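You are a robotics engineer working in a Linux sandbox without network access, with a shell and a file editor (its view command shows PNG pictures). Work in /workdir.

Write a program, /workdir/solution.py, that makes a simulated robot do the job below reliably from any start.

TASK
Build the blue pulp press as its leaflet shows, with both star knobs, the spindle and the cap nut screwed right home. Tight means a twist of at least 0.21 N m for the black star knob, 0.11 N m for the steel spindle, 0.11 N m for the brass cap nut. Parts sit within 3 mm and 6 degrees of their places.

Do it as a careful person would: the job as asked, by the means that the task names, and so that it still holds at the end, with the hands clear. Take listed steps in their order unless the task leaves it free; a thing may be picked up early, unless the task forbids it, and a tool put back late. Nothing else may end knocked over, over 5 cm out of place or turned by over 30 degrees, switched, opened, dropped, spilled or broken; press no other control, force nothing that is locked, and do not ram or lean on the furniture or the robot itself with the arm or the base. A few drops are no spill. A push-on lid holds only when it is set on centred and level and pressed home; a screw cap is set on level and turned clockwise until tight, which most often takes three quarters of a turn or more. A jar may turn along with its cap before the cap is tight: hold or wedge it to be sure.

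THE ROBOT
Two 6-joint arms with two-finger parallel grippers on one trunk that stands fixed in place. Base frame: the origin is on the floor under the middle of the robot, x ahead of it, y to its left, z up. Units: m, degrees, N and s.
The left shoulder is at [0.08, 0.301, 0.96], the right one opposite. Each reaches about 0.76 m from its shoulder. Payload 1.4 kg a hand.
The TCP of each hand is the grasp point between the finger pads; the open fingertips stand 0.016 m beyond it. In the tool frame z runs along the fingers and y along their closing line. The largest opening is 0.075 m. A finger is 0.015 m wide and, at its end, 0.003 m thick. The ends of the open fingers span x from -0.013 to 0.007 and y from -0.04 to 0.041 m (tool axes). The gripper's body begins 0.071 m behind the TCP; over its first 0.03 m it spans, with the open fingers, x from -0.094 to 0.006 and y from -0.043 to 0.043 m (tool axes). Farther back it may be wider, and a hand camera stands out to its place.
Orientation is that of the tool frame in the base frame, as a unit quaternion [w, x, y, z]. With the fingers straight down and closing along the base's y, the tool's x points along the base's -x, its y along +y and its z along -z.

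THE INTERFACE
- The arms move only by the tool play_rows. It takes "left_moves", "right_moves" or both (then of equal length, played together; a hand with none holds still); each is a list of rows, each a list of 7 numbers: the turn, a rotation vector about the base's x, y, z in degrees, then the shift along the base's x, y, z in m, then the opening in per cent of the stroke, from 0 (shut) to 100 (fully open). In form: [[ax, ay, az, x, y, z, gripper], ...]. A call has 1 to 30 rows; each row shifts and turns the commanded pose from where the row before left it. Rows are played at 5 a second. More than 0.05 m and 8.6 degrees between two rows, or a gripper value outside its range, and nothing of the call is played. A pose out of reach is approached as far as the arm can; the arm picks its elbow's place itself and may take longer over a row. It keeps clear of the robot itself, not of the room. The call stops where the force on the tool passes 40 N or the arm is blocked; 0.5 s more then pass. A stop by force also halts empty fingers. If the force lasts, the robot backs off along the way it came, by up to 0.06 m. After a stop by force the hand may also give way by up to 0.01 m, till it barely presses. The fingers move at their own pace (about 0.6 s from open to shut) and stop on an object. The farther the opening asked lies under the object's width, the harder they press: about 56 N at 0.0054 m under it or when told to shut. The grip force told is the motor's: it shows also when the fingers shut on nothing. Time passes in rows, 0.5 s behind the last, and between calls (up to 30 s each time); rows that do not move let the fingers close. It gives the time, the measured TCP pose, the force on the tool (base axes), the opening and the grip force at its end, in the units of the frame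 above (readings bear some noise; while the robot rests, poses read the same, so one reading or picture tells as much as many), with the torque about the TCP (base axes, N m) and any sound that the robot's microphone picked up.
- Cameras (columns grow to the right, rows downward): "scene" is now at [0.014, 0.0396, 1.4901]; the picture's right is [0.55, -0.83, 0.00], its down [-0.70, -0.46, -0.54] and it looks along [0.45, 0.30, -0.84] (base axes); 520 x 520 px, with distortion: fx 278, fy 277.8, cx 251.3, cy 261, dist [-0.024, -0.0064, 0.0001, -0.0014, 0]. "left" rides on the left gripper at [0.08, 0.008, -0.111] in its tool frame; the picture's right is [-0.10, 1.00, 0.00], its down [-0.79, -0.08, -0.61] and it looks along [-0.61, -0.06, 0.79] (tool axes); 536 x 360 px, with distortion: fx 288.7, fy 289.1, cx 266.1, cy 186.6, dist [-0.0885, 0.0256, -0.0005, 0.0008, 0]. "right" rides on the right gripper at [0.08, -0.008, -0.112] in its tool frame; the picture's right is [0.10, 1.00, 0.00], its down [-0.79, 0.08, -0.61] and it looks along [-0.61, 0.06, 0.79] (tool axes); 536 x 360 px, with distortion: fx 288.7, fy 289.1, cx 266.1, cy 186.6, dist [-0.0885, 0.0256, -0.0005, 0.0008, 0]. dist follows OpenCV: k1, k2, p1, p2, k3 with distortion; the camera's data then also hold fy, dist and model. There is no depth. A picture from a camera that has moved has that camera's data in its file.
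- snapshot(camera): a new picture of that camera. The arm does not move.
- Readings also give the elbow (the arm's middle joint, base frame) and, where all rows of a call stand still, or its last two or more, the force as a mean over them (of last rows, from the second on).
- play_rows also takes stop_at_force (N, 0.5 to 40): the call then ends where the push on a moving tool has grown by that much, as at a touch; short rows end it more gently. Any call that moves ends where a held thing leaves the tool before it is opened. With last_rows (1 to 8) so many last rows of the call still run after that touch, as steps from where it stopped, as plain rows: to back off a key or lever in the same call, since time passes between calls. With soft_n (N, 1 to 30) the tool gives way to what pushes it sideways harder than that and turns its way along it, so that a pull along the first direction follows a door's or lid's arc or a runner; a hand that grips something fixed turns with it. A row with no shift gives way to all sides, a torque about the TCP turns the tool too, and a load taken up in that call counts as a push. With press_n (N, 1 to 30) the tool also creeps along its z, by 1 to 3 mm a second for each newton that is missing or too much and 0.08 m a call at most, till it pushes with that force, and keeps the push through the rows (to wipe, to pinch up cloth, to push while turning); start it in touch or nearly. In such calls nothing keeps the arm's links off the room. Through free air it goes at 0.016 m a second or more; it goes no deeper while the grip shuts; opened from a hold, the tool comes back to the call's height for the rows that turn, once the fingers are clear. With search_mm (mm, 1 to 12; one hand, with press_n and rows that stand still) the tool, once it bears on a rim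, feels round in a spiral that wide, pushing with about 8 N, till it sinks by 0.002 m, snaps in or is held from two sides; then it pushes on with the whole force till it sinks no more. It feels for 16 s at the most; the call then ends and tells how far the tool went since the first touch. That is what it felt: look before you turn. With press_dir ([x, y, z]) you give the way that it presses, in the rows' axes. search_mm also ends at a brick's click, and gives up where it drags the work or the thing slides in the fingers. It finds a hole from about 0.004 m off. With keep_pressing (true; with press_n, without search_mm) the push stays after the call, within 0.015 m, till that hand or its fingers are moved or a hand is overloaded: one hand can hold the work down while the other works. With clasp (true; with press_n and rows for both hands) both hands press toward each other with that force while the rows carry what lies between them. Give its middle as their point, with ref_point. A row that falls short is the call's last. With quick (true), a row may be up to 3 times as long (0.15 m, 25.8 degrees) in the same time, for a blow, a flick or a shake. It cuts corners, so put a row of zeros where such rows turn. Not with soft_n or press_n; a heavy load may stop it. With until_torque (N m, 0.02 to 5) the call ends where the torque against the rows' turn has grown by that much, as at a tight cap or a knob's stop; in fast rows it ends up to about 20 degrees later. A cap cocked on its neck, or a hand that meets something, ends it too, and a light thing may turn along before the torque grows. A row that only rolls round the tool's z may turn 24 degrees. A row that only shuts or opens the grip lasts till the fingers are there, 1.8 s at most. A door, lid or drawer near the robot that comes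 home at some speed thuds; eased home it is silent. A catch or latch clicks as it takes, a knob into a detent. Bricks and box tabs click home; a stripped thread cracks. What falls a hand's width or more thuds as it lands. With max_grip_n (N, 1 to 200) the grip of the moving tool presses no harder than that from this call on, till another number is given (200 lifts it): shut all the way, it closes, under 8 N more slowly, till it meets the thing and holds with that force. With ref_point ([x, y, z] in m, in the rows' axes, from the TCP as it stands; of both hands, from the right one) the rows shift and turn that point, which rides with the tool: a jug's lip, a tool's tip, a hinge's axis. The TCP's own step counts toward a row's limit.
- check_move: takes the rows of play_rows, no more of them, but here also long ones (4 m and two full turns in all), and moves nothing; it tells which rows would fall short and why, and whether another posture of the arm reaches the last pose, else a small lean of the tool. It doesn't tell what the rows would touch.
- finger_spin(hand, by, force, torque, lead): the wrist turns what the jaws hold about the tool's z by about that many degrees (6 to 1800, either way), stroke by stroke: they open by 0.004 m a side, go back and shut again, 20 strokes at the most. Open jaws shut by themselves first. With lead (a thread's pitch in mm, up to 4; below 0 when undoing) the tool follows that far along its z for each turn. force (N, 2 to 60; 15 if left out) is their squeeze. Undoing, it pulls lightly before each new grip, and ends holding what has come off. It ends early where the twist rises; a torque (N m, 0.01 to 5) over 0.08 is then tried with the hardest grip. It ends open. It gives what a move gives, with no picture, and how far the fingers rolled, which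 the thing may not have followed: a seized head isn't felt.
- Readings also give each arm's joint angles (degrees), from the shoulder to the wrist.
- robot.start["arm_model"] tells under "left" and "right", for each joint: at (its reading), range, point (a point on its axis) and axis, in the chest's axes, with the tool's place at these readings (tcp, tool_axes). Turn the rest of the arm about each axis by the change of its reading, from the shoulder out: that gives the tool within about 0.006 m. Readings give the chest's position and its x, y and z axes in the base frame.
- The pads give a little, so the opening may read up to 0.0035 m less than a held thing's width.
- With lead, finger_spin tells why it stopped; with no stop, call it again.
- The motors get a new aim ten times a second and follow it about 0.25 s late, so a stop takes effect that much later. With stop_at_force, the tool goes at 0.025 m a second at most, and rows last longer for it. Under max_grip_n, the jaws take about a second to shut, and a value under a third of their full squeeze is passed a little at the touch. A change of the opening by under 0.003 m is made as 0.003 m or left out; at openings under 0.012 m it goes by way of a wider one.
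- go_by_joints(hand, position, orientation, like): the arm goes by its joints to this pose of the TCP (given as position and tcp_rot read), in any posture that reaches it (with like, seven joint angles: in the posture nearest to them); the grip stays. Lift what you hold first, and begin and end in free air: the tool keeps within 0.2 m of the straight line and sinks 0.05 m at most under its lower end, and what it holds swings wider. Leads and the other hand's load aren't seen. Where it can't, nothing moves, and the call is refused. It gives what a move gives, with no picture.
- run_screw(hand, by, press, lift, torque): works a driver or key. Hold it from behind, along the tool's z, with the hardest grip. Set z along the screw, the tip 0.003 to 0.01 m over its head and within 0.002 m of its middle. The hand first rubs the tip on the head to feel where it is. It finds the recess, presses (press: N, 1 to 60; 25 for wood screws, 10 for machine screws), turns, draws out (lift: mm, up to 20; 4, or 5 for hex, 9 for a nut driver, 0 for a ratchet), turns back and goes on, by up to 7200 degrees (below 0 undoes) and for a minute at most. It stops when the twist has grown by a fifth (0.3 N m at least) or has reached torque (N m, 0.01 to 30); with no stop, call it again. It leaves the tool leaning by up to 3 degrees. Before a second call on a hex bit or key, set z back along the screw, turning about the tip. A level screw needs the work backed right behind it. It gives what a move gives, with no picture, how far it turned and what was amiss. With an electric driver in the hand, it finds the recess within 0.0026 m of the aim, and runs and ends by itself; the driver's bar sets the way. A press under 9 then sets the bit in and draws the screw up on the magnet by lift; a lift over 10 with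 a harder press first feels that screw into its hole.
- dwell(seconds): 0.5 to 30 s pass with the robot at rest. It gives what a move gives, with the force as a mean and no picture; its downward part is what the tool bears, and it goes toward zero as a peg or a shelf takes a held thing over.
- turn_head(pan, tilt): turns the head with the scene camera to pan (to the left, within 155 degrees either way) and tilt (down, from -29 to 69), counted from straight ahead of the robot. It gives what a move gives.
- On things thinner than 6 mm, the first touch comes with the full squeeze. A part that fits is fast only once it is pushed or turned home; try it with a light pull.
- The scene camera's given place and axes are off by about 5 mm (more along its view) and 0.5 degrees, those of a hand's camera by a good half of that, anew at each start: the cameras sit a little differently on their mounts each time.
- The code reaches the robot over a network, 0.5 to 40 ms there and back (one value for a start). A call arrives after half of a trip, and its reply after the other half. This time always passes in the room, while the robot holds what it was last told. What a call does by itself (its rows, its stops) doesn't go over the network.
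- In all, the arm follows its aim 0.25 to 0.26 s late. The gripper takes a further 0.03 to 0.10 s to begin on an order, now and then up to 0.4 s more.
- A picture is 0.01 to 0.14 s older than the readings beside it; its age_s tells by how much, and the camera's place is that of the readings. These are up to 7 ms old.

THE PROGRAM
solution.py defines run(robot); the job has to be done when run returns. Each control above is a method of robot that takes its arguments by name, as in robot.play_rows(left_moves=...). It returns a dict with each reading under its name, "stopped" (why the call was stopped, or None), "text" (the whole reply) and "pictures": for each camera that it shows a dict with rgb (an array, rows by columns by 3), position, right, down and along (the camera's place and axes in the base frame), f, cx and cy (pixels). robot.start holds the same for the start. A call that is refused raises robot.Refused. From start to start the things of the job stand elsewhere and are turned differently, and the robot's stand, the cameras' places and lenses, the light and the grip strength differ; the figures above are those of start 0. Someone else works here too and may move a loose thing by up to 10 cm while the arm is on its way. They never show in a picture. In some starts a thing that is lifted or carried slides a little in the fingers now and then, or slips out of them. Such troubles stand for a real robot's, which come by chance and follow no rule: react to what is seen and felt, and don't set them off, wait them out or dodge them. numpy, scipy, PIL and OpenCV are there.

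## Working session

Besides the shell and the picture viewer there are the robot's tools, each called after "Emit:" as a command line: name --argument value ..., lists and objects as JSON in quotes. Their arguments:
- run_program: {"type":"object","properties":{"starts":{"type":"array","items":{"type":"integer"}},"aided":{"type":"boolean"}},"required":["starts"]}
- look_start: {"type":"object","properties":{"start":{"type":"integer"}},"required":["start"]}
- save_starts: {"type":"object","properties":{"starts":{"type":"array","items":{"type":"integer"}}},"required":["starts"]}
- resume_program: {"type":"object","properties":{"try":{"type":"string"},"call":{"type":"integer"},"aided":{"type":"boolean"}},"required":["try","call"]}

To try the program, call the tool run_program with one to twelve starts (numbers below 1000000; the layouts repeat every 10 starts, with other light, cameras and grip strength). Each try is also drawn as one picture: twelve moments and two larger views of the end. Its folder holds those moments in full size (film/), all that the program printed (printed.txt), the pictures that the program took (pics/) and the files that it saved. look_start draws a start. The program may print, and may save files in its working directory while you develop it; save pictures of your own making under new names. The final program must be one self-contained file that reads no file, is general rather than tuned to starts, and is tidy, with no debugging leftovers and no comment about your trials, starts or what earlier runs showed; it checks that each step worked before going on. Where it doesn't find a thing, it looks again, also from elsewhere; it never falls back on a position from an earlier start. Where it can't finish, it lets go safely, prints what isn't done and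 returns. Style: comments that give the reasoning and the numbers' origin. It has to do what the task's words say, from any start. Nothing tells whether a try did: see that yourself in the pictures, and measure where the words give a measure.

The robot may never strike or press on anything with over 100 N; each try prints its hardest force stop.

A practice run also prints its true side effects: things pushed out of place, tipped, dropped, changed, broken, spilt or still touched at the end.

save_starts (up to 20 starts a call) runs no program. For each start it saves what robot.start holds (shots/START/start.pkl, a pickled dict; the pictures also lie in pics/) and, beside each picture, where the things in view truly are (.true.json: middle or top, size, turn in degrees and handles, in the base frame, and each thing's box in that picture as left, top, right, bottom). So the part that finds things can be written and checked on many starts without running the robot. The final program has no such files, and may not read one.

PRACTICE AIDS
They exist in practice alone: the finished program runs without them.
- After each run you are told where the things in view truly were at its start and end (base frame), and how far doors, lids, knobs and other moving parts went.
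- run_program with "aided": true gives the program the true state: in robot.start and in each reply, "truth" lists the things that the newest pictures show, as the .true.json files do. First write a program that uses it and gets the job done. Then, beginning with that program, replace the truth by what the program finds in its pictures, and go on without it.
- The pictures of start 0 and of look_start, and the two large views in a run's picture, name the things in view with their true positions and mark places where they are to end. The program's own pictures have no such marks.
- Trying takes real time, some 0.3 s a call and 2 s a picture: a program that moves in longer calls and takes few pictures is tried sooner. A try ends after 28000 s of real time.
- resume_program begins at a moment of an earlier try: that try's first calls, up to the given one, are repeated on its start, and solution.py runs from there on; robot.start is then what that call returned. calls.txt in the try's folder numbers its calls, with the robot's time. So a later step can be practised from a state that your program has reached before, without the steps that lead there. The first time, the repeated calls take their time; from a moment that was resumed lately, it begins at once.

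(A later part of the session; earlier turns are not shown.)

```bash
cd /workdir; ls runs/030_start151 runs/030_start151/film; ls runs/030_start151/pics | wc -l; ls runs/030_start151/pics | head; head -c 1500 runs/030_start151/calls.txt; ls -la runs/030_start151; cat dev/log.py dev/t_go.py dev/cfg.py
```

```text
runs/030_start151:
calls.txt
film
film.png
pics
printed.txt
solution.py

runs/030_start151/film:
00_0s.png
01_46s.png
02_95s.png
03_203s.png
04_318s.png
05_496s.png
06_759s.png
07_935s.png
08_1157s.png
09_1427s.png
10_1761s.png
11_2138s.png
572
000_left.json
000_left.png
000_right.json
000_right.png
000_scene.json
000_scene.png
006_scene.json
006_scene.png
010_left.json
010_left.png
1 0.7 s go_by_joints
2 3.1 s play_rows
3 3.8 s go_by_joints
4 6.3 s play_rows
5 6.3 s snapshot
6 9.6 s go_by_joints
7 14.2 s play_rows
8 14.2 s snapshot
9 15.3 s go_by_joints
10 21.6 s play_rows
11 21.6 s snapshot
12 22.9 s go_by_joints
13 26.0 s play_rows
14 26.0 s snapshot
15 27.3 s go_by_joints
16 32.0 s play_rows
17 32.0 s snapshot
18 33.3 s go_by_joints
19 36.3 s play_rows
20 36.3 s snapshot
21 37.6 s go_by_joints
22 41.1 s play_rows
23 41.2 s snapshot
24 42.6 s go_by_joints
25 46.5 s play_rows
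26 47.3 s go_by_joints
27 51.1 s play_rows
28 51.1 s snapshot
29 52.7 s go_by_joints
30 57.8 s play_rows
31 57.8 s snapshot
32 59.3 s go_by_joints
33 63.1 s play_rows
34 66.8 s play_rows
35 66.8 s snapshot
36 68.4 s go_by_joints
37 74.4 s play_rows
38 74.4 s snapshot
39 76.0 s go_by_joints
40 81.7 s play_rows
41 81.7 s snapshot
42 83.4 s go_by_joints
43 86.3 s play_rows
44 86.3 s snapshot
45 87.9 s go_by_joints
46 90.6 s play_rows
47 91.5 s go_by_joints
48 94.8 s play_rows
49 94.9 s snapshot
50 95.8 s go_by_joints
51 100.3 s play_rows
52 100.3 s snapshot
53 101.1 s go_by_joints
54 104.6 s play_rows
55 105.5 s go_by_joints
56 109.2 s play_rows
57 109.2 s snapshot
58 110.1 s go_by_joints
59 112.6 s play_rows
60 112.6 s snapshot
61 143.3 s go_by_joints
62 148.5 s play_rows
63 148.5 s snapshot
64 150.7 s go_by_joints
65 156.2 s play_rows
66 156.2 s snapshot
67 157.3 s go_by_joints
68 161.0 s play_rows
69 161.0 s snapshot
70 169.5 s go_by_joints
71 173.0 s play_rows
72 173.8 s go_by_jototal 1280
drwxr-xr-x   4 agent agent    4096 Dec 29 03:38 .
drwxr-xr-x 139 agent agent    4096 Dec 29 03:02 ..
-rw-r--r--   1 agent agent   26278 Jan  1  1970 calls.txt
drwxr-xr-x   2 agent agent    4096 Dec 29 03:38 film
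-rw-r--r--   1 agent agent 1098465 Jan  1  1970 film.png
drwxr-xr-x   2 agent agent   20480 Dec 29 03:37 pics
-rw-r--r--   1 agent agent     715 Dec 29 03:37 printed.txt
-rw-r--r--   1 agent agent  140716 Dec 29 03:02 solution.py
import pickle, time, traceback, re, resource
np.set_printoptions(suppress=True,precision=2,linewidth=170)
class Done(Exception):pass
LIMIT=[3600]
class Tap:
    def __init__(s,robot):
        s.r=robot;s.start=robot.start;s.Refused=robot.Refused;s.calls=[];s.truth={};s.last=robot.start;s.t0=time.time();s.note(robot.start)
    def note(s,r):
        T=r.get('truth') or []
        s.now=T
        for t in T: s.truth[(t['name'],tuple(np.round(t['centre'],3)))]=t
    def __getattr__(s,n):
        if n.startswith('__'): raise AttributeError(n)
        f=getattr(s.r,n)
        def g(**k):
            if time.time()-s.t0>LIMIT[0]: LIMIT[0]+=200;raise Done('wall limit')
            r=f(**k);s.note(r)
            if 't' in r and 'left_position' in r:s.last=r
            s.calls.append((n,k,{a:b for a,b in r.items() if a not in('pictures',)}))
            odd=[l for l in r.get('text','').split('\n') if re.search('sound|heard|thud|crack|click',l)]
            if r.get('stopped') or odd or 'out of reach' in r.get('text',''): say('   !',n,r.get('stopped'),odd,r.get('sound'),[(r.get(a+'_moment'),r.get(a+'_ft_force')) for a in SIDES if a+'_moves' in k])
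            return r
        return g
    def __reduce__(s): return (dict,())
MOVES=[]
_move=Arm.move
def move(self,corners,pace=1.0,free=True,*a,**k):
    q0=self.q.copy();r=_move(self,corners,pace,free,*a,**k)
    MOVES.append(dict(arm=self.name,q0=q0,goal=np.array(corners[-1]),q=self.q.copy(),aim=self.aim.copy(),read=self.reading.copy(),way=self.way.copy(),free=free,held=self.held and self.held.name,rest=k.get('rest',3),pace=pace));return r
Arm.move=move
def _gs(s): return {k:v for k,v in s.__dict__.items() if k!='slope'}
def _ss(s,d): s.__dict__.update(d);s.slope=slopes(s.rgb)
View.__getstate__=_gs;View.__setstate__=_ss
class Pk(pickle.Pickler):
    def persistent_id(s,o):
        if isinstance(o,Shape):
            for k,v in SHAPES.items():
                if v is o:return 'S'+k
        if o is TRUNK:return 'T'
        if isinstance(o,Tap):return 'R'
    def reducer_override(s,o):
        if isinstance(o,type) and o.__name__ in globals() and globals()[o.__name__] is o and o.__module__==Shape.__module__: return (eval,("__import__('builtins').SOL['%s']"%o.__name__,))
        return NotImplemented
import builtins;builtins.SOL=globals()
def dump(o,f):
    with open(f,'wb') as h: Pk(h).dump(o)
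LOGF=open('dev.txt','w')
def say(*a): print(*a,file=LOGF,flush=True)
import os
os.makedirs('my',exist_ok=True)
def overlay(v,subjects,things,sc=2,gamma=0.8):
    im=cv2.resize((255*(v.rgb/255.)**gamma).astype(np.uint8),None,fx=sc,fy=sc,interpolation=cv2.INTER_CUBIC)
    for t in subjects:
        P,uv,n,sh=v.edges(t,things)
        if not len(P):continue
        d,w=v.match(uv,n,2)
        for p,ok in zip(uv,(abs(d)<1)&(w>0.1)):
            x,y=((p+.5)*sc-.5).round().astype(int);im[y:y+2,x:x+2]=(0,255,0) if ok else (255,0,0)
    return im
NOTE=[0]
def fmt(x):
    if isinstance(x,np.ndarray) and x.shape==(6,): return str((x*[1,1,1,1e3,1e3,1e3]).round(1))
    if isinstance(x,(float,np.floating)): return '%.4f'%x if abs(x)<.1 else '%.2f'%x
    if isinstance(x,(tuple,list)): return ' '.join(map(fmt,x))
    return str(x)
def note(s,kind,*a):
    if a and (isinstance(a[0],View) or isinstance(a[0],list) and isinstance(a[0][0],View)):
        V=a[0] if isinstance(a[0],list) else [a[0]];S=a[1] if isinstance(a[1],list) else [a[1]];NOTE[0]+=1
        for i,v in enumerate(V): cv2.imwrite('my/%03d_%d.jpg'%(NOTE[0],i),overlay(v,S,s.things)[:,:,::-1])
        dump(dict(kind=kind,views=V,subjects=S,things=s.things,truth=s.robot.now,arms=s.arms),'my/%03d.pkl'%NOTE[0])
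        a=('#%d'%NOTE[0],)+a[2:]
        if S[-1].parent in [x.hand for x in s.arms] and S[-1].name in PARTS: a+=('inhand',(carried(S[-1].local,[0,0,PARTS[S[-1].name].pinch*MM])*1e3).round(1),np.degrees(np.arctan2(-S[-1].local[0,2],-S[-1].local[2,2])).round(1))
    say('[%d]'%(len(s.robot.calls)+s.robot.base),kind,fmt(a))
Room.note=note
Tap.base=0
_trim=Arm.trim
def trim(s,goal,slack,point=np.zeros(3),*aa,**k):
    o=[];p=s.play
    def play(*a,**k):
        p(*a,**k);o.append((gap(s.hand.T@shift(*point),goal@shift(*point))[3:]*1e3).round(1).tolist())
    o.append((gap(s.hand.T@shift(*point),goal@shift(*point))[3:]*1e3).round(1).tolist())
    s.play=play
    try: r=_trim(s,goal,slack,point,*aa,**k)
    finally: del s.play
    say('   trim',str(o[:-1]).replace(' ','').replace('],[',' '),'rot',gap(s.hand.T,goal)[:3].round(1));return r
Arm.trim=trim
def checkpoint(s,tag):
    n=len(s.robot.calls)+s.robot.base;dump(s,'my/at%d.pkl'%n);say('== checkpoint',tag,n,'t',s.robot.last['t'],'wall',round(time.time()-s.robot.t0),'cpu',round(time.process_time()),'MB',resource.getrusage(0).ru_maxrss//1000)
class Up(pickle.Unpickler):
    def persistent_load(s,k): return SHAPES[k[1:]] if k[0]=='S' else TRUNK if k=='T' else s.R
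def restore(R,f):
    u=Up(open(f,'rb'));u.R=R;R.base=int(f.split('/at')[1][:-4]);return u.load()
def truth_of(s,name):
    return [(t['centre'],t.get('yaw'),t.get('tilt')) for t in s.robot.now if t['name'].endswith(name)]
START=int(os.getcwd().split('start')[-1].split('/')[0]) if 'start' in os.getcwd() else -1
say('start',START,os.getcwd())
def true_pose(s,name):
    """truth of the newest pictures, in the program's frame"""
    T=list(s.robot.truth.values());b=[t for t in T if t['name'].endswith('base')][-1];t=[t for t in T if t['name'].endswith(name)][-1]
    TB=shift(*b['centre'][:2],.74)@turn('z',b['yaw']+0.)@at(y=29.5);c=np.array(t['centre'])
    P=shift(*c)@turn('z',t.get('yaw',0)+0.)@turn('y',-t['tilt'])@at(z=-43)
    return s.base.T@inverse(TB)@P
_advance=Job.advance
def advance(s,thing,seat):
    r=_advance(s,thing,seat)
    if r: say('   truth',truth_of(s,thing.name));checkpoint(s,thing.name)
    if r and thing.name==STRESS.get(START): STRESS.pop(START);stress(s,thing,seat,np.arange(2,40,2.5))
    return r
Job.advance=advance
def stress(s,thing,seat,levels):
    arm,grasp,spins=s.plan_strokes(thing,seat)
    s.surround(arm,thing,grasp,spins[0]-bearing((inverse(seat.T)@thing.T)[:3,0]),0.014)
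    axis=pose(seat.T[:3,:3],thing.T[:3,3]);arm.grip(0,56);T0=arm.hand.T;k=arm.name
    try:
      for a in levels:
        q=arm.joints(axis@grasp.tool(spins[0]-a));arm.play(arm.aims_along([q]),3);r=s.robot.last
        say('   stress',a,'turned',round(-bearing((arm.hand.T@inverse(T0))[:3,0]),1),'M',r[k+'_moment'],'F',r[k+'_ft_force'],'w',arm.opening)
    except Halted:pass
    arm.relax();arm.grip(grasp.gape(.014));s.eye_on(arm,thing,1);say('   truth',truth_of(s,thing.name),truth_of(s,'base'));arm.rise(.045)
_screw=Screwing.screw
def screw(s,thing,seat):
    say('   truth before',truth_of(s,thing.name));_screw(s,thing,seat)
Screwing.screw=screw
_check=Handling.check_seat
def check_seat(s,arms,thing,seat,rise):
    try:_check(s,arms,thing,seat,rise)
    except Mishap as e:
        say('   truth',truth_of(s,thing.name));raise
Handling.check_seat=check_seat
_order=Job.order
Job.order=lambda s:[x for x in _order(s) if x[0].name not in SKIP.get(START,())]
_eye=Handling.eye_on
def eye_on(s,arm,thing,reach):
    r=_eye(s,arm,thing,reach)
    if thing.parent or thing.name=='spindle': say('   true',truth_of(s,thing.name))
    return r
Handling.eye_on=eye_on
_again=Survey.find_again
def find_again(s,thing):
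    try:_again(s,thing)
    finally:say('   truth',truth_of(s,thing.name),'believed',carried(thing.T,thing.shape.centre).round(3).tolist())
Survey.find_again=find_again
def run(robot):
    R=Tap(robot);s=None
    try:
        s=Job(R);V=s.survey()
        dump(dict(s=s,V=V,truth=list(R.truth.values()),moves=MOVES),'log.pkl');checkpoint(s,'survey')
        say([(t.name,t.T[:3,3].round(3).tolist()) for t in s.things])
        s.build()
    except Done as e:say('done',e)
    except Exception: say(traceback.format_exc())
    try: s.finish()
    except Exception: say(traceback.format_exc())
    dump(dict(moves=MOVES,calls=R.calls),'calls.pkl')
LIMIT[0]=12000
SKIP={}
STRESS={}
```

```bash
cd /workdir && cat src/70_survey.py
```

```text
# ------------------------------------------------------ getting to know robot and table

def persistent(look):
    """A look that is cut short is tried twice more; its vantage is drawn anew each time."""
    @functools.wraps(look)
    def again(self, *args, **options):
        for _ in range(2):
            try:
                return look(self, *args, **options)
            except Halted as mishap:
                print(f"{mishap}; looking from elsewhere".capitalize())
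                self.draw_back()
        return look(self, *args, **options)
    return again


class Survey(Room):
    """Finds the base, measures the robot's own errors against it, then finds the parts."""

    def find_base(self):
        pan, tilt = self.robot.start["head pan, tilt"]
        for more in (0, 25, -25):
            if more:
                self.robot.turn_head(pan=pan + more, tilt=tilt)
            view = self.look()
            chart = Chart([view], shift(0.48, 0, self.table), (0.8, 1.4))
            for T in chart.candidates("base", np.eye(4), range(-180, 180, 5), 3):
                base = Thing("base", SHAPES["base"], T)
                found = fit([view], [base], [base], {base: spread((0, 0, 3), (5, 5, 10))},
                            (4, 3, 3, 2, 2))[0]
                if found[base] > 0.5 and chart.colour_share(base, []) > 0.6:
                    self.base, self.things, self.table = base, [base], T[2, 3]
                    self.guess = base.T
                    self.fence_in(carried(base.T, [[-0.35, 0, 0], [0.35, 0, 0]]))
                    return view
        raise Mishap("the base is nowhere to be seen")

    def fence_in(self, P):
        """Only the room between the parts and the arms is known to be free. To the sides of
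        it there may be bottles (0.1 m high), and farther out a wall."""
        self.fences = []
        for outward in np.outer((-1, 1), self.base.T[:3, 0]):
            parts = (P @ outward).max()
            parked = [arm.balls(PARKED, finger_balls(WIDEST)) for arm in self.arms]
            arms = max((centres @ outward + radii).max() for centres, radii in parked)
            self.fences.append((outward, parts + 0.07, max(parts + 0.11, arms + 0.04)))

    def fit_mount(self, arm, views):
        """The camera's true place on the hand, from where its pictures show the fingers."""
        camera, copies = Frame(arm.mount), [copy.copy(view) for view in views]
        for view in copies:
            view.camera, view.hands, view.balls = camera, [], view.balls[:0]
        fingers = Thing("fingers", finger_outlines(arm.side, arm.opening), np.eye(4))
        fit(copies, [fingers], [], {camera: spread(0.3, 4)}, (16, 16, 12, 12, 8, 8, 5, 5, 3, 2, 2))
        arm.mount = camera.T
        for view in views:
            seen_from = view.camera.T
            view.camera.local = arm.mount
            view.camera.parent.T = seen_from @ inverse(arm.mount)

    @persistent
    def sight_base(self, arm, visited):
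        """Takes a picture of the whole base from a posture unlike those visited, and finds
        from it where the hand truly is. The readings may be 6 degrees off at first."""
        centre = carried(self.base.T, [0, -0.02, 0.04])
        Q, cameras = self.vantages(arm, centre, 0.22, 0.55)
        if len(Q) == 0:
            raise Mishap(f"the {arm.name} hand gets no view of the base")
        distance = norm(cameras[:, :3, 3] - centre)
        merit = self.share_in_view(arm, cameras, carried(self.base.T, self.base.shape.skin[::9]))
        merit = merit ** 3 / distance ** 2
        if visited:
            merit *= cdist(Q * [2, 1, 1, 1, 1, 0.5],
                           np.array(visited) * [2, 1, 1, 1, 1, 0.5]).min(1)
        self.travel(arm, Q[merit.argmax()])
        view, hand = self.look(arm), arm.hand
        right, down, along = view.camera.T[:3, :3].T
        eye, aim = view.eye - hand.T[:3, 3], centre - hand.T[:3, 3]
        for step, n in ((0.5, 12), (0.3, 3)):
            hunt([view], [self.base], self.things, hand, twist_grid(
                (turning(right, step, eye), n), (turning(down, step, eye), n),
                (turning(unit(aim - eye), 3 * step, eye), 2)))
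        found, _, doubt = fit([view], [self.base], self.things, {hand: spread(2, 12)})
        return view, found[self.base], doubt[hand]

    def solve_offsets(self, sightings):
        """The arms' errors and the base's pose that explain all sightings of the base best.
        The sizes expected of them were measured against the level table; flexing leaves
        about 0.6 mm and 0.15 degrees that none of them explains."""
        taken = [(self.arms.index(arm), angles, inverse(self.base.T) @ view.camera.parent.T,
                  np.linalg.inv(np.linalg.cholesky(doubt + spread(0.15, 0.6) ** 2)))
                 for arm, angles, view, doubt in sightings]

        def errors(x):
            offsets = x[:12].reshape(2, 6) * [1.3, 0.8, 0.8, 1.8, 1.8, 1.8]
            askew = x[12:24].reshape(2, 6) @ spread((0.4, 0.4, 0), (6, 6, 2)) - [0, 1.1, 0, 0, 0, 0]
            seats = [shift(*shoulder(arm.side)) for arm in self.arms]
            stands = [nudged(T, twist) @ inverse(T) for T, twist in zip(seats, askew)]
            base = nudged(self.guess, spread((0, 0, 1), (10, 10, 8))[:, 2:] @ x[24:])
            return offsets, stands, base

        def misfit(x):
            offsets, stands, base = errors(x)
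            return np.concatenate([x] + [
                weight @ gap(base @ seen,
                             stands[i] @ tool_pose(self.arms[i].side, angles + offsets[i]))
                for i, angles, seen, weight in taken])

        x = least_squares(misfit, np.zeros(28), loss="soft_l1", f_scale=2).x
        offsets, stands, self.base.T = errors(x)
        self.table = self.base.T[2, 3]
        for (_, _, view, _), (_, _, seen, _) in zip(sightings, taken):
            view.camera.parent.T = self.base.T @ seen
        for arm, offset, stand in zip(self.arms, offsets, stands):
            arm.offset, arm.stand, arm.usual_stand = offset, stand, stand
            arm.renew()
        return misfit(x)

    def calibrate(self):
        """Six good sightings for each arm; returns their pictures."""
        sightings = []
        for arm in self.arms:
            visited, views = [], []
            while len(views) < 6:
                if len(visited) == 12:
                    raise Mishap(f"the {arm.name} hand gets no clear picture of the base")
                view, found, doubt = self.sight_base(arm, visited)
                visited.append(arm.q)
                if found > 0.5:
                    views.append(view)
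                    sightings.append((arm, arm.q - arm.offset, view, doubt))
                    self.fit_mount(arm, views)
                    self.solve_offsets(sightings)
            self.park(arm)
        return [view for _, _, view, _ in sightings]

    @persistent
    def glance(self, point, span=0.12, earlier=(), floor=ROD_TOP * MM):
        """A picture of the table for `span` round a point, from as near and as steeply above
        as the nearer arm gets, and from elsewhere than the `earlier` pictures. While parts
        are still unaccounted for, the arm stays `floor` over the table."""
        arm = min(self.arms, key=lambda a: norm(shoulder(a.side) - point))
        self.park(self.other(arm))
        arm.asked, self.floor = WIDEST, min(self.floor, floor)
        Q, cameras = self.vantages(arm, point, 0.09 + 1.3 * span, 0.5, 30000)
        if len(Q) == 0:
            raise Mishap(f"the {arm.name} hand gets no view of the table")
        x, y = grid(*[np.linspace(-span, span, 7)] * 2)
        P, eyes = point + np.c_[x, y, 0 * x + 0.01], cameras[:, :3, 3]
        merit = self.share_in_view(arm, cameras, P) ** 2
        merit *= (eyes - point)[:, 2] / norm(eyes - point) ** 3
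        for view in earlier:
            merit *= np.minimum(norm(unit(eyes - point) - unit(view.eye - point)), 0.6)
        best = np.argsort(-merit)[:30]
        merit = [merit[k] * in_sight(P, eyes[k], self.things, np.zeros((0, 4))).mean() ** 2
                 for k in best]
        self.travel(arm, Q[best[np.argmax(merit)]])
        return self.place_view(self.look(arm))

    def find_leaflet(self, views):
        """The board that carries the leaflet leans behind the press. Its drawings would pass
        for parts, and the hands must stay off it."""
        board = Thing("leaflet", SHAPES["leaflet"], self.base.T @ shift(y=0.2))
        known, back = [self.base, board], self.base.T[:3, 1]
        hunt(views, [board], known, board,
             twist_grid((sliding(back, 3), 30), (turning(UP, 0.7), 25)))
        hunt(views, [board], known, board,
             twist_grid((sliding(board.T[:3, 0], 2), 100), (sliding(back, 2), 2)))
        found = fit(views, [board], known, {board: spread((0, 0, 1), (5, 5, 0))}, (4, 3, 2))[0]
        if found[board] > 0.5:
            self.things.append(board)

    def likeness(self, thing, views, others):
        """Lays a thing on the pictures that show it best; tells how well it fits them."""
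        known = others + [thing]
        best = sorted(views, key=lambda v: -v.edges(thing, known)[3].sum())[:5]
        fit(best, [thing], known, {thing: spread((0, 0, 8), (4, 4, 0))}, (4, 3, 2, 2))
        # Each picture may be off by a mm, which would cost a small part half of its edges.
        mounts = {view.camera: view.camera.local for view in best}
        found, in_view, _ = fit(best, [thing], known, dict.fromkeys(mounts, spread(0, 1)),
                                (3, 2, 2))
        for camera, mount in mounts.items():
            camera.local = mount
        return found[thing] * (in_view[thing] > 15)

    def named(self, name):
        return [t for t in self.things if t.name == name]

    def vacant(self, thing):
        """Whether a thing could lie there: in front of the leaflet, and not inside another."""
        behind = any(carried(inverse(t.T), thing.T[:3, 3])[1] > 0.02 for t in self.named("leaflet"))
        return not behind and not any(overlap(thing, other) for other in self.things)

    def spot(self, name, chart, tumbles=(), riders=()):
        """The part that a chart shows, or None. Even a faint part shows over half of its
        edges, and chance matches seldom reach that, unless it may also have tumbled."""
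        if name == "spindle":
            return self.spot_spindle(chart)
        matches = [(0.45, None)]
        for rest, yaws in ways_to_rest(name, tumbles):
            guesses = [Thing(name, SHAPES[name], T) for T in chart.candidates(name, rest, yaws, 12)]
            for thing in list(filter(self.vacant, guesses))[:4]:
                others = self.things + [Thing(t.name, t.shape, t.local, thing) for t in riders]
                if name == "knob" and tumbles:
                    chart.orient_knob(thing, others)
                if name == "nut" and tumbles and chart.colour_share(thing, others) > 0.2:
                    chart.orient_nut(thing, others)
                # The nut's ribs spoil its outline, but there is no mistaking its colour.
                merit = self.likeness(thing, chart.views, others)
                merit += 0.06 if name == "nut" and tumbles else -0.04 * (lean(rest) > 0)
                merit *= min(chart.colour_share(thing, others) / 0.5, 1)
                matches += [(merit, thing)] * self.vacant(thing)
        self.note("spot", name, [(round(lean(t.T)), m) for m, t in matches[1:]])
        return max(matches, key=lambda match: match[0])[1]

    def match_spindle(self, views, point, reach, expected=None):
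        """The spindle's best pose within `reach` mm of a point on the table, and its merit.
        It may lie on the table or on the holder's plate, or stand in the holder's socket.
        One picture may mistake its ends by a merit of 1 or 2, so an `expected` axis gets 3."""
        others, holders = [t for t in self.things if t.name != "spindle"], self.named("holder")
        cues = [steel_cues(view, others, point) for view in views]

        def best(poses, moves):
            merits = sum(spindle_merits(v, c, others, poses, moves) for v, c in zip(views, cues))
            if expected is not None:
                merits -= 3 * (poses[:, None, :3, 2] @ expected < 0.95)
            i, j = np.unravel_index(merits.argmax(), merits.shape)
            return merits[i, j], Thing("spindle", SHAPES["spindle"], shift(*moves[j]) @ poses[i])

        def lying(point, reach, step, yaws):
            x, y = grid(*[np.arange(-reach, reach + step / 2, step) * MM] * 2)
            moves = np.c_[x, y, 0 * x]
            for holder in holders:
                under = carried(inverse(holder.T), point + moves + 3 * MM * UP)
                moves[holder.shape.distance(under) < 0, 2] = 7.5 * MM
            return best(shift(*point) @ turn("z", yaws) @ LYING, moves)

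        rough = lying(point, reach, 2 + reach // 20, np.arange(0, 360, 9))[1].T @ inverse(LYING)
        matches = [lying(np.r_[rough[:2, 3], point[2]], 3, 0.75,
                         bearing(rough[:3, 0]) + np.arange(-8, 9, 2))]
        for socket in (holder.T @ at(y=52, z=10) for holder in holders):
            if norm(socket[:3, 3] - point) < 0.04:
                matches.append(best(socket[None], np.zeros((1, 3))))
        return max(matches, key=lambda match: match[0])

    def spot_spindle(self, chart):
        """From afar it is no more than a glint. So the glints are ranked by the pictures at
        hand, and then looked at closely from three sides."""
        points = [(T @ inverse(LYING))[:3, 3]
                  for T in chart.candidates("spindle", LYING, range(0, 180, 6), 10)
                  if self.vacant(Thing("spindle", SHAPES["spindle"], T))]
        guesses, seen, best = [], [], (10, None)
        for point in points + [carried(t.T, [0, 0.052, 0]) for t in self.named("holder")]:
            ring = point + Tube.ring(0.04, 0.015)[0][::10]
            views = sorted(chart.views, key=lambda v: v.shows(ring, self.things).mean() ** 2
                           * (point - v.eye)[2] / norm(v.eye - point) ** 3)
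            guesses.append(self.match_spindle(views[:2], point, 24))
        self.note("glints", [round(m, 1) for m, _ in guesses])
        for _, guess in sorted(guesses, key=lambda guess: -guess[0]):
            point = spot_under(guess, self.table)
            if best[0] < 16 and len(seen) < 5 and all(norm(point - p) > 0.02 for p in seen):
                seen.append(point)
                views = [self.glance(point, 0.07, floor=0.075)]
                merit, thing = self.match_spindle(views, point, 24)
                if merit > 2.5:
                    for _ in range(2):
                        views.append(self.glance(spot_under(thing, self.table), 0.07, views, 0.075))
                    merit, thing = self.match_spindle(views, point, 24)
                self.note("spindle", views, [thing], merit)
                crowded = any(overlap(thing, t) for t in self.things if t.name != "holder")
                if merit > best[0] and not crowded:
                    best = merit, thing
        return best[1]

    def chart(self, views, origin, size, boldly=False):
        """What is known is left out of the pictures. But the spindle may lie on the holder,
        and a part that is still missing may stand in front of the leaflet's drawings."""
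        kept = ("holder", "leaflet") if boldly else ("holder",)
        return Chart(views, origin, size, [t for t in self.things if t.name not in kept])

    def find_clutter(self, views):
        """Other things on the table: where all pictures see a colour that no known part has."""
        chart = Chart(views, self.base.T, (1.3, 0.5), self.things)
        solid, points = True, [np.array([[0, 0, 0.0]])]
        for z in range(8, 140, 16):
            solid = solid & (chart.layer(z, "vivid") > 0.8)
            i, j = np.nonzero(cv2.erode(np.uint8(solid), np.ones((3, 3)))[::2, ::2])
            points += [chart.place(2 * i, 2 * j, (z + more) * MM)[:, :3, 3] for more in (0, 16)]
        self.clutter = cKDTree(np.concatenate(points))

    def place_view(self, view):
        """Corrects a hand's picture by the things that are known."""
        known = [t for t in self.things if t.name not in ("leaflet", "spindle")]
        if known:
            hand, (right, down, _) = view.camera.parent, view.camera.T[:3, :3].T
            hunt([view], known, self.things, hand,
                 twist_grid((sliding(right, 1.2), 5), (sliding(down, 1.2), 5)))
            fit([view], known, self.things, {hand: spread(0.4, 3)}, (6, 4, 3, 2))
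        return view

    def overview(self, earlier=()):
        """Pictures of the table on both sides of the press, and behind it if it's not the
        first time."""
        places = [(x, y) for x in (-0.25, 0.27) for y in (-0.1, 0.1)]
        if earlier:
            places = (places + [(-0.06, 0.1), (0.06, 0.1)]) + self.dice.uniform(-0.04, 0.04, (6, 2))
        return [self.glance(carried(self.base.T, [x, y, 0]), earlier=earlier[-6:])
                for x, y in places]

    @contextlib.contextmanager
    def wary_of(self, thing):
        """While a thing may be anywhere on the table, the arms stay above its height."""
        floor, self.floor = self.floor, min(2 * thing.shape.radius, ROD_TOP * MM) - ROOMY / 2
        try:
            yield
        finally:
            self.floor = floor

    def find_again(self, thing):
        """Finds a thing that has been moved or dropped; what rides on it goes along."""
        group = [t for t in self.things if thing in t.chain()]
        last = spot_under(thing, self.table)
        self.things = [t for t in self.things if t not in group]
        try:
            with self.wary_of(thing):
                found = self.search(thing.name, last, [t for t in group if t is not thing])
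                if thing.name == "nut":     # which way it lies shows only from close by
                    spot, views = spot_under(found, self.table), []
                    for _ in range(3):
                        views.append(self.glance(spot, 0.07, views))
                    self.chart(views, shift(*spot), (0.1, 0.1)).orient_nut(found, self.things)
                    self.note("nut", views, [found], lean(found.T))
        finally:
            self.things += group
        thing.parent, thing.local = None, found.T
        self.extent = np.r_[self.extent, [thing.T[:3, 3]]]
        self.fence_in(self.extent)

    def search(self, name, point, riders):
        """Looks round a point from two or three sides, then all over the table."""
        views = [self.glance(point)]
        for wide in (False, False, True, True):
            views += self.overview(views) if wide else [self.glance(point, earlier=views)]
            region = (self.base.T, TABLE) if wide else (shift(*point), (0.34, 0.34))
            for boldly in (False, True):
                chart = self.chart(views, *region, boldly)
                found = self.spot(name, chart, TUMBLES.get(name, ()), riders)
                self.note("again", views[-1:], [found or self.base], bool(found))
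                if found:
                    return found
        raise Mishap(f"the {name} is nowhere to be seen")

    def survey(self):
        for arm in self.arms:
            self.park(arm)
        views = [self.find_base()] + self.calibrate()
        fit(views[:1], [self.base], self.things, {self.head: spread(0.5, 5)})
        views += self.overview()
        self.find_leaflet(views)
        for attempt in range(6):
            # Each round leaves out what the ones before have found: the faintest parts come last.
            self.spot_all(BOLD_PARTS, views, attempt % 2)
            self.spot_all(("cup", "pillar"), views, attempt % 2)
            if not any(self.lacking(name) for name in PARTS if name != "spindle"):
                break
            if attempt % 2:
                views += self.overview(views)
        self.find_clutter(views)
        for attempt in range(3):
            if self.lacking("spindle"):
                views += self.overview(views) if attempt else []
                self.spot_all(["spindle"], views)
        self.stake_out()
        return views  # dev

    def spot_all(self, names, views, boldly=False):
        """Adds those of the named things that are lacking and that the pictures show."""
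        lacking = [name for name in names for _ in range(self.lacking(name))]
        chart = lacking and self.chart(views, self.base.T, TABLE, boldly)
        for name in lacking:
            self.things += filter(None, [self.spot(name, chart)])

    def lacking(self, name):
        return (len(PARTS[name].seats) if name in PARTS else 1) - len(self.named(name))

    def stake_out(self):
        """Between the parts' places there is sure to be table to put things down on."""
        self.extent = np.array([t.T[:3, 3] for t in self.things if t.name != "leaflet"])
        x, y = grid(*[np.arange(-0.5, 0.5, 0.01)] * 2)
        P = carried(self.base.T, np.c_[x, y, 0 * x])
        sides = ConvexHull(self.extent[:, :2]).equations
        self.bench = P[(P[:, :2] @ sides[:, :2].T + sides[:, 2]).max(1) < 0]
        self.fence_in(self.extent)
        self.floor = LOWEST_FLOOR


UP = np.array([0, 0, 1.0])
LYING = at(z=14.5) @ turn("y", 90) @ at(z=-44)      # the spindle, balanced on its collar
YAWS = dict(knob=range(0, 72, 12), dish=range(0, 360, 10), yoke=range(0, 180, 5),
            holder=range(0, 360, 5), base=range(0, 360, 5))
# The tilts at which a part may come to rest after a fall, from its outline; first on its side.
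TUMBLES = dict(cup=(84.5, 180), basket=(90,), ram=(110.5,), pillar=(90,),
               knob=(90, 180, 43), nut=(90, 131, 180))
BOLD_PARTS = ("yoke", "holder", "ram", "wheel", "knob", "nut", "dish", "basket", "disc")
TABLE = (0.9, 0.48)     # the region round the press that is searched for parts


def resting(name, tilt):
    """The pose of a part that is tipped over so far, with its middle over the origin."""
    T, shape = turn("x", -tilt), SHAPES[name]
    middle = carried(T, shape.centre * UP)
    return shift(*-middle[:2], -carried(T, shape.skin)[:, 2].min()) @ T


def ways_to_rest(name, tumbles):
    """Its poses upright and at the tilts `tumbles`, each with the yaws that look different."""
    return [(resting(name, tilt), range(0, 360, 6) if tilt % 180 else YAWS.get(name, [0]))
            for tilt in (0, *tumbles)]


def spot_under(thing, table):
    return np.r_[carried(thing.T, thing.shape.centre)[:2], table]


def overlap(a, b):
    inside = b.shape.distance(carried(inverse(b.T) @ a.T, a.shape.skin)) < -1 * MM
    apart = norm(carried(a.T, a.shape.centre) - carried(b.T, b.shape.centre))
    return inside.mean() > 0.1 or (apart < 15 * MM and "holder" not in (a.name, b.name))
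```

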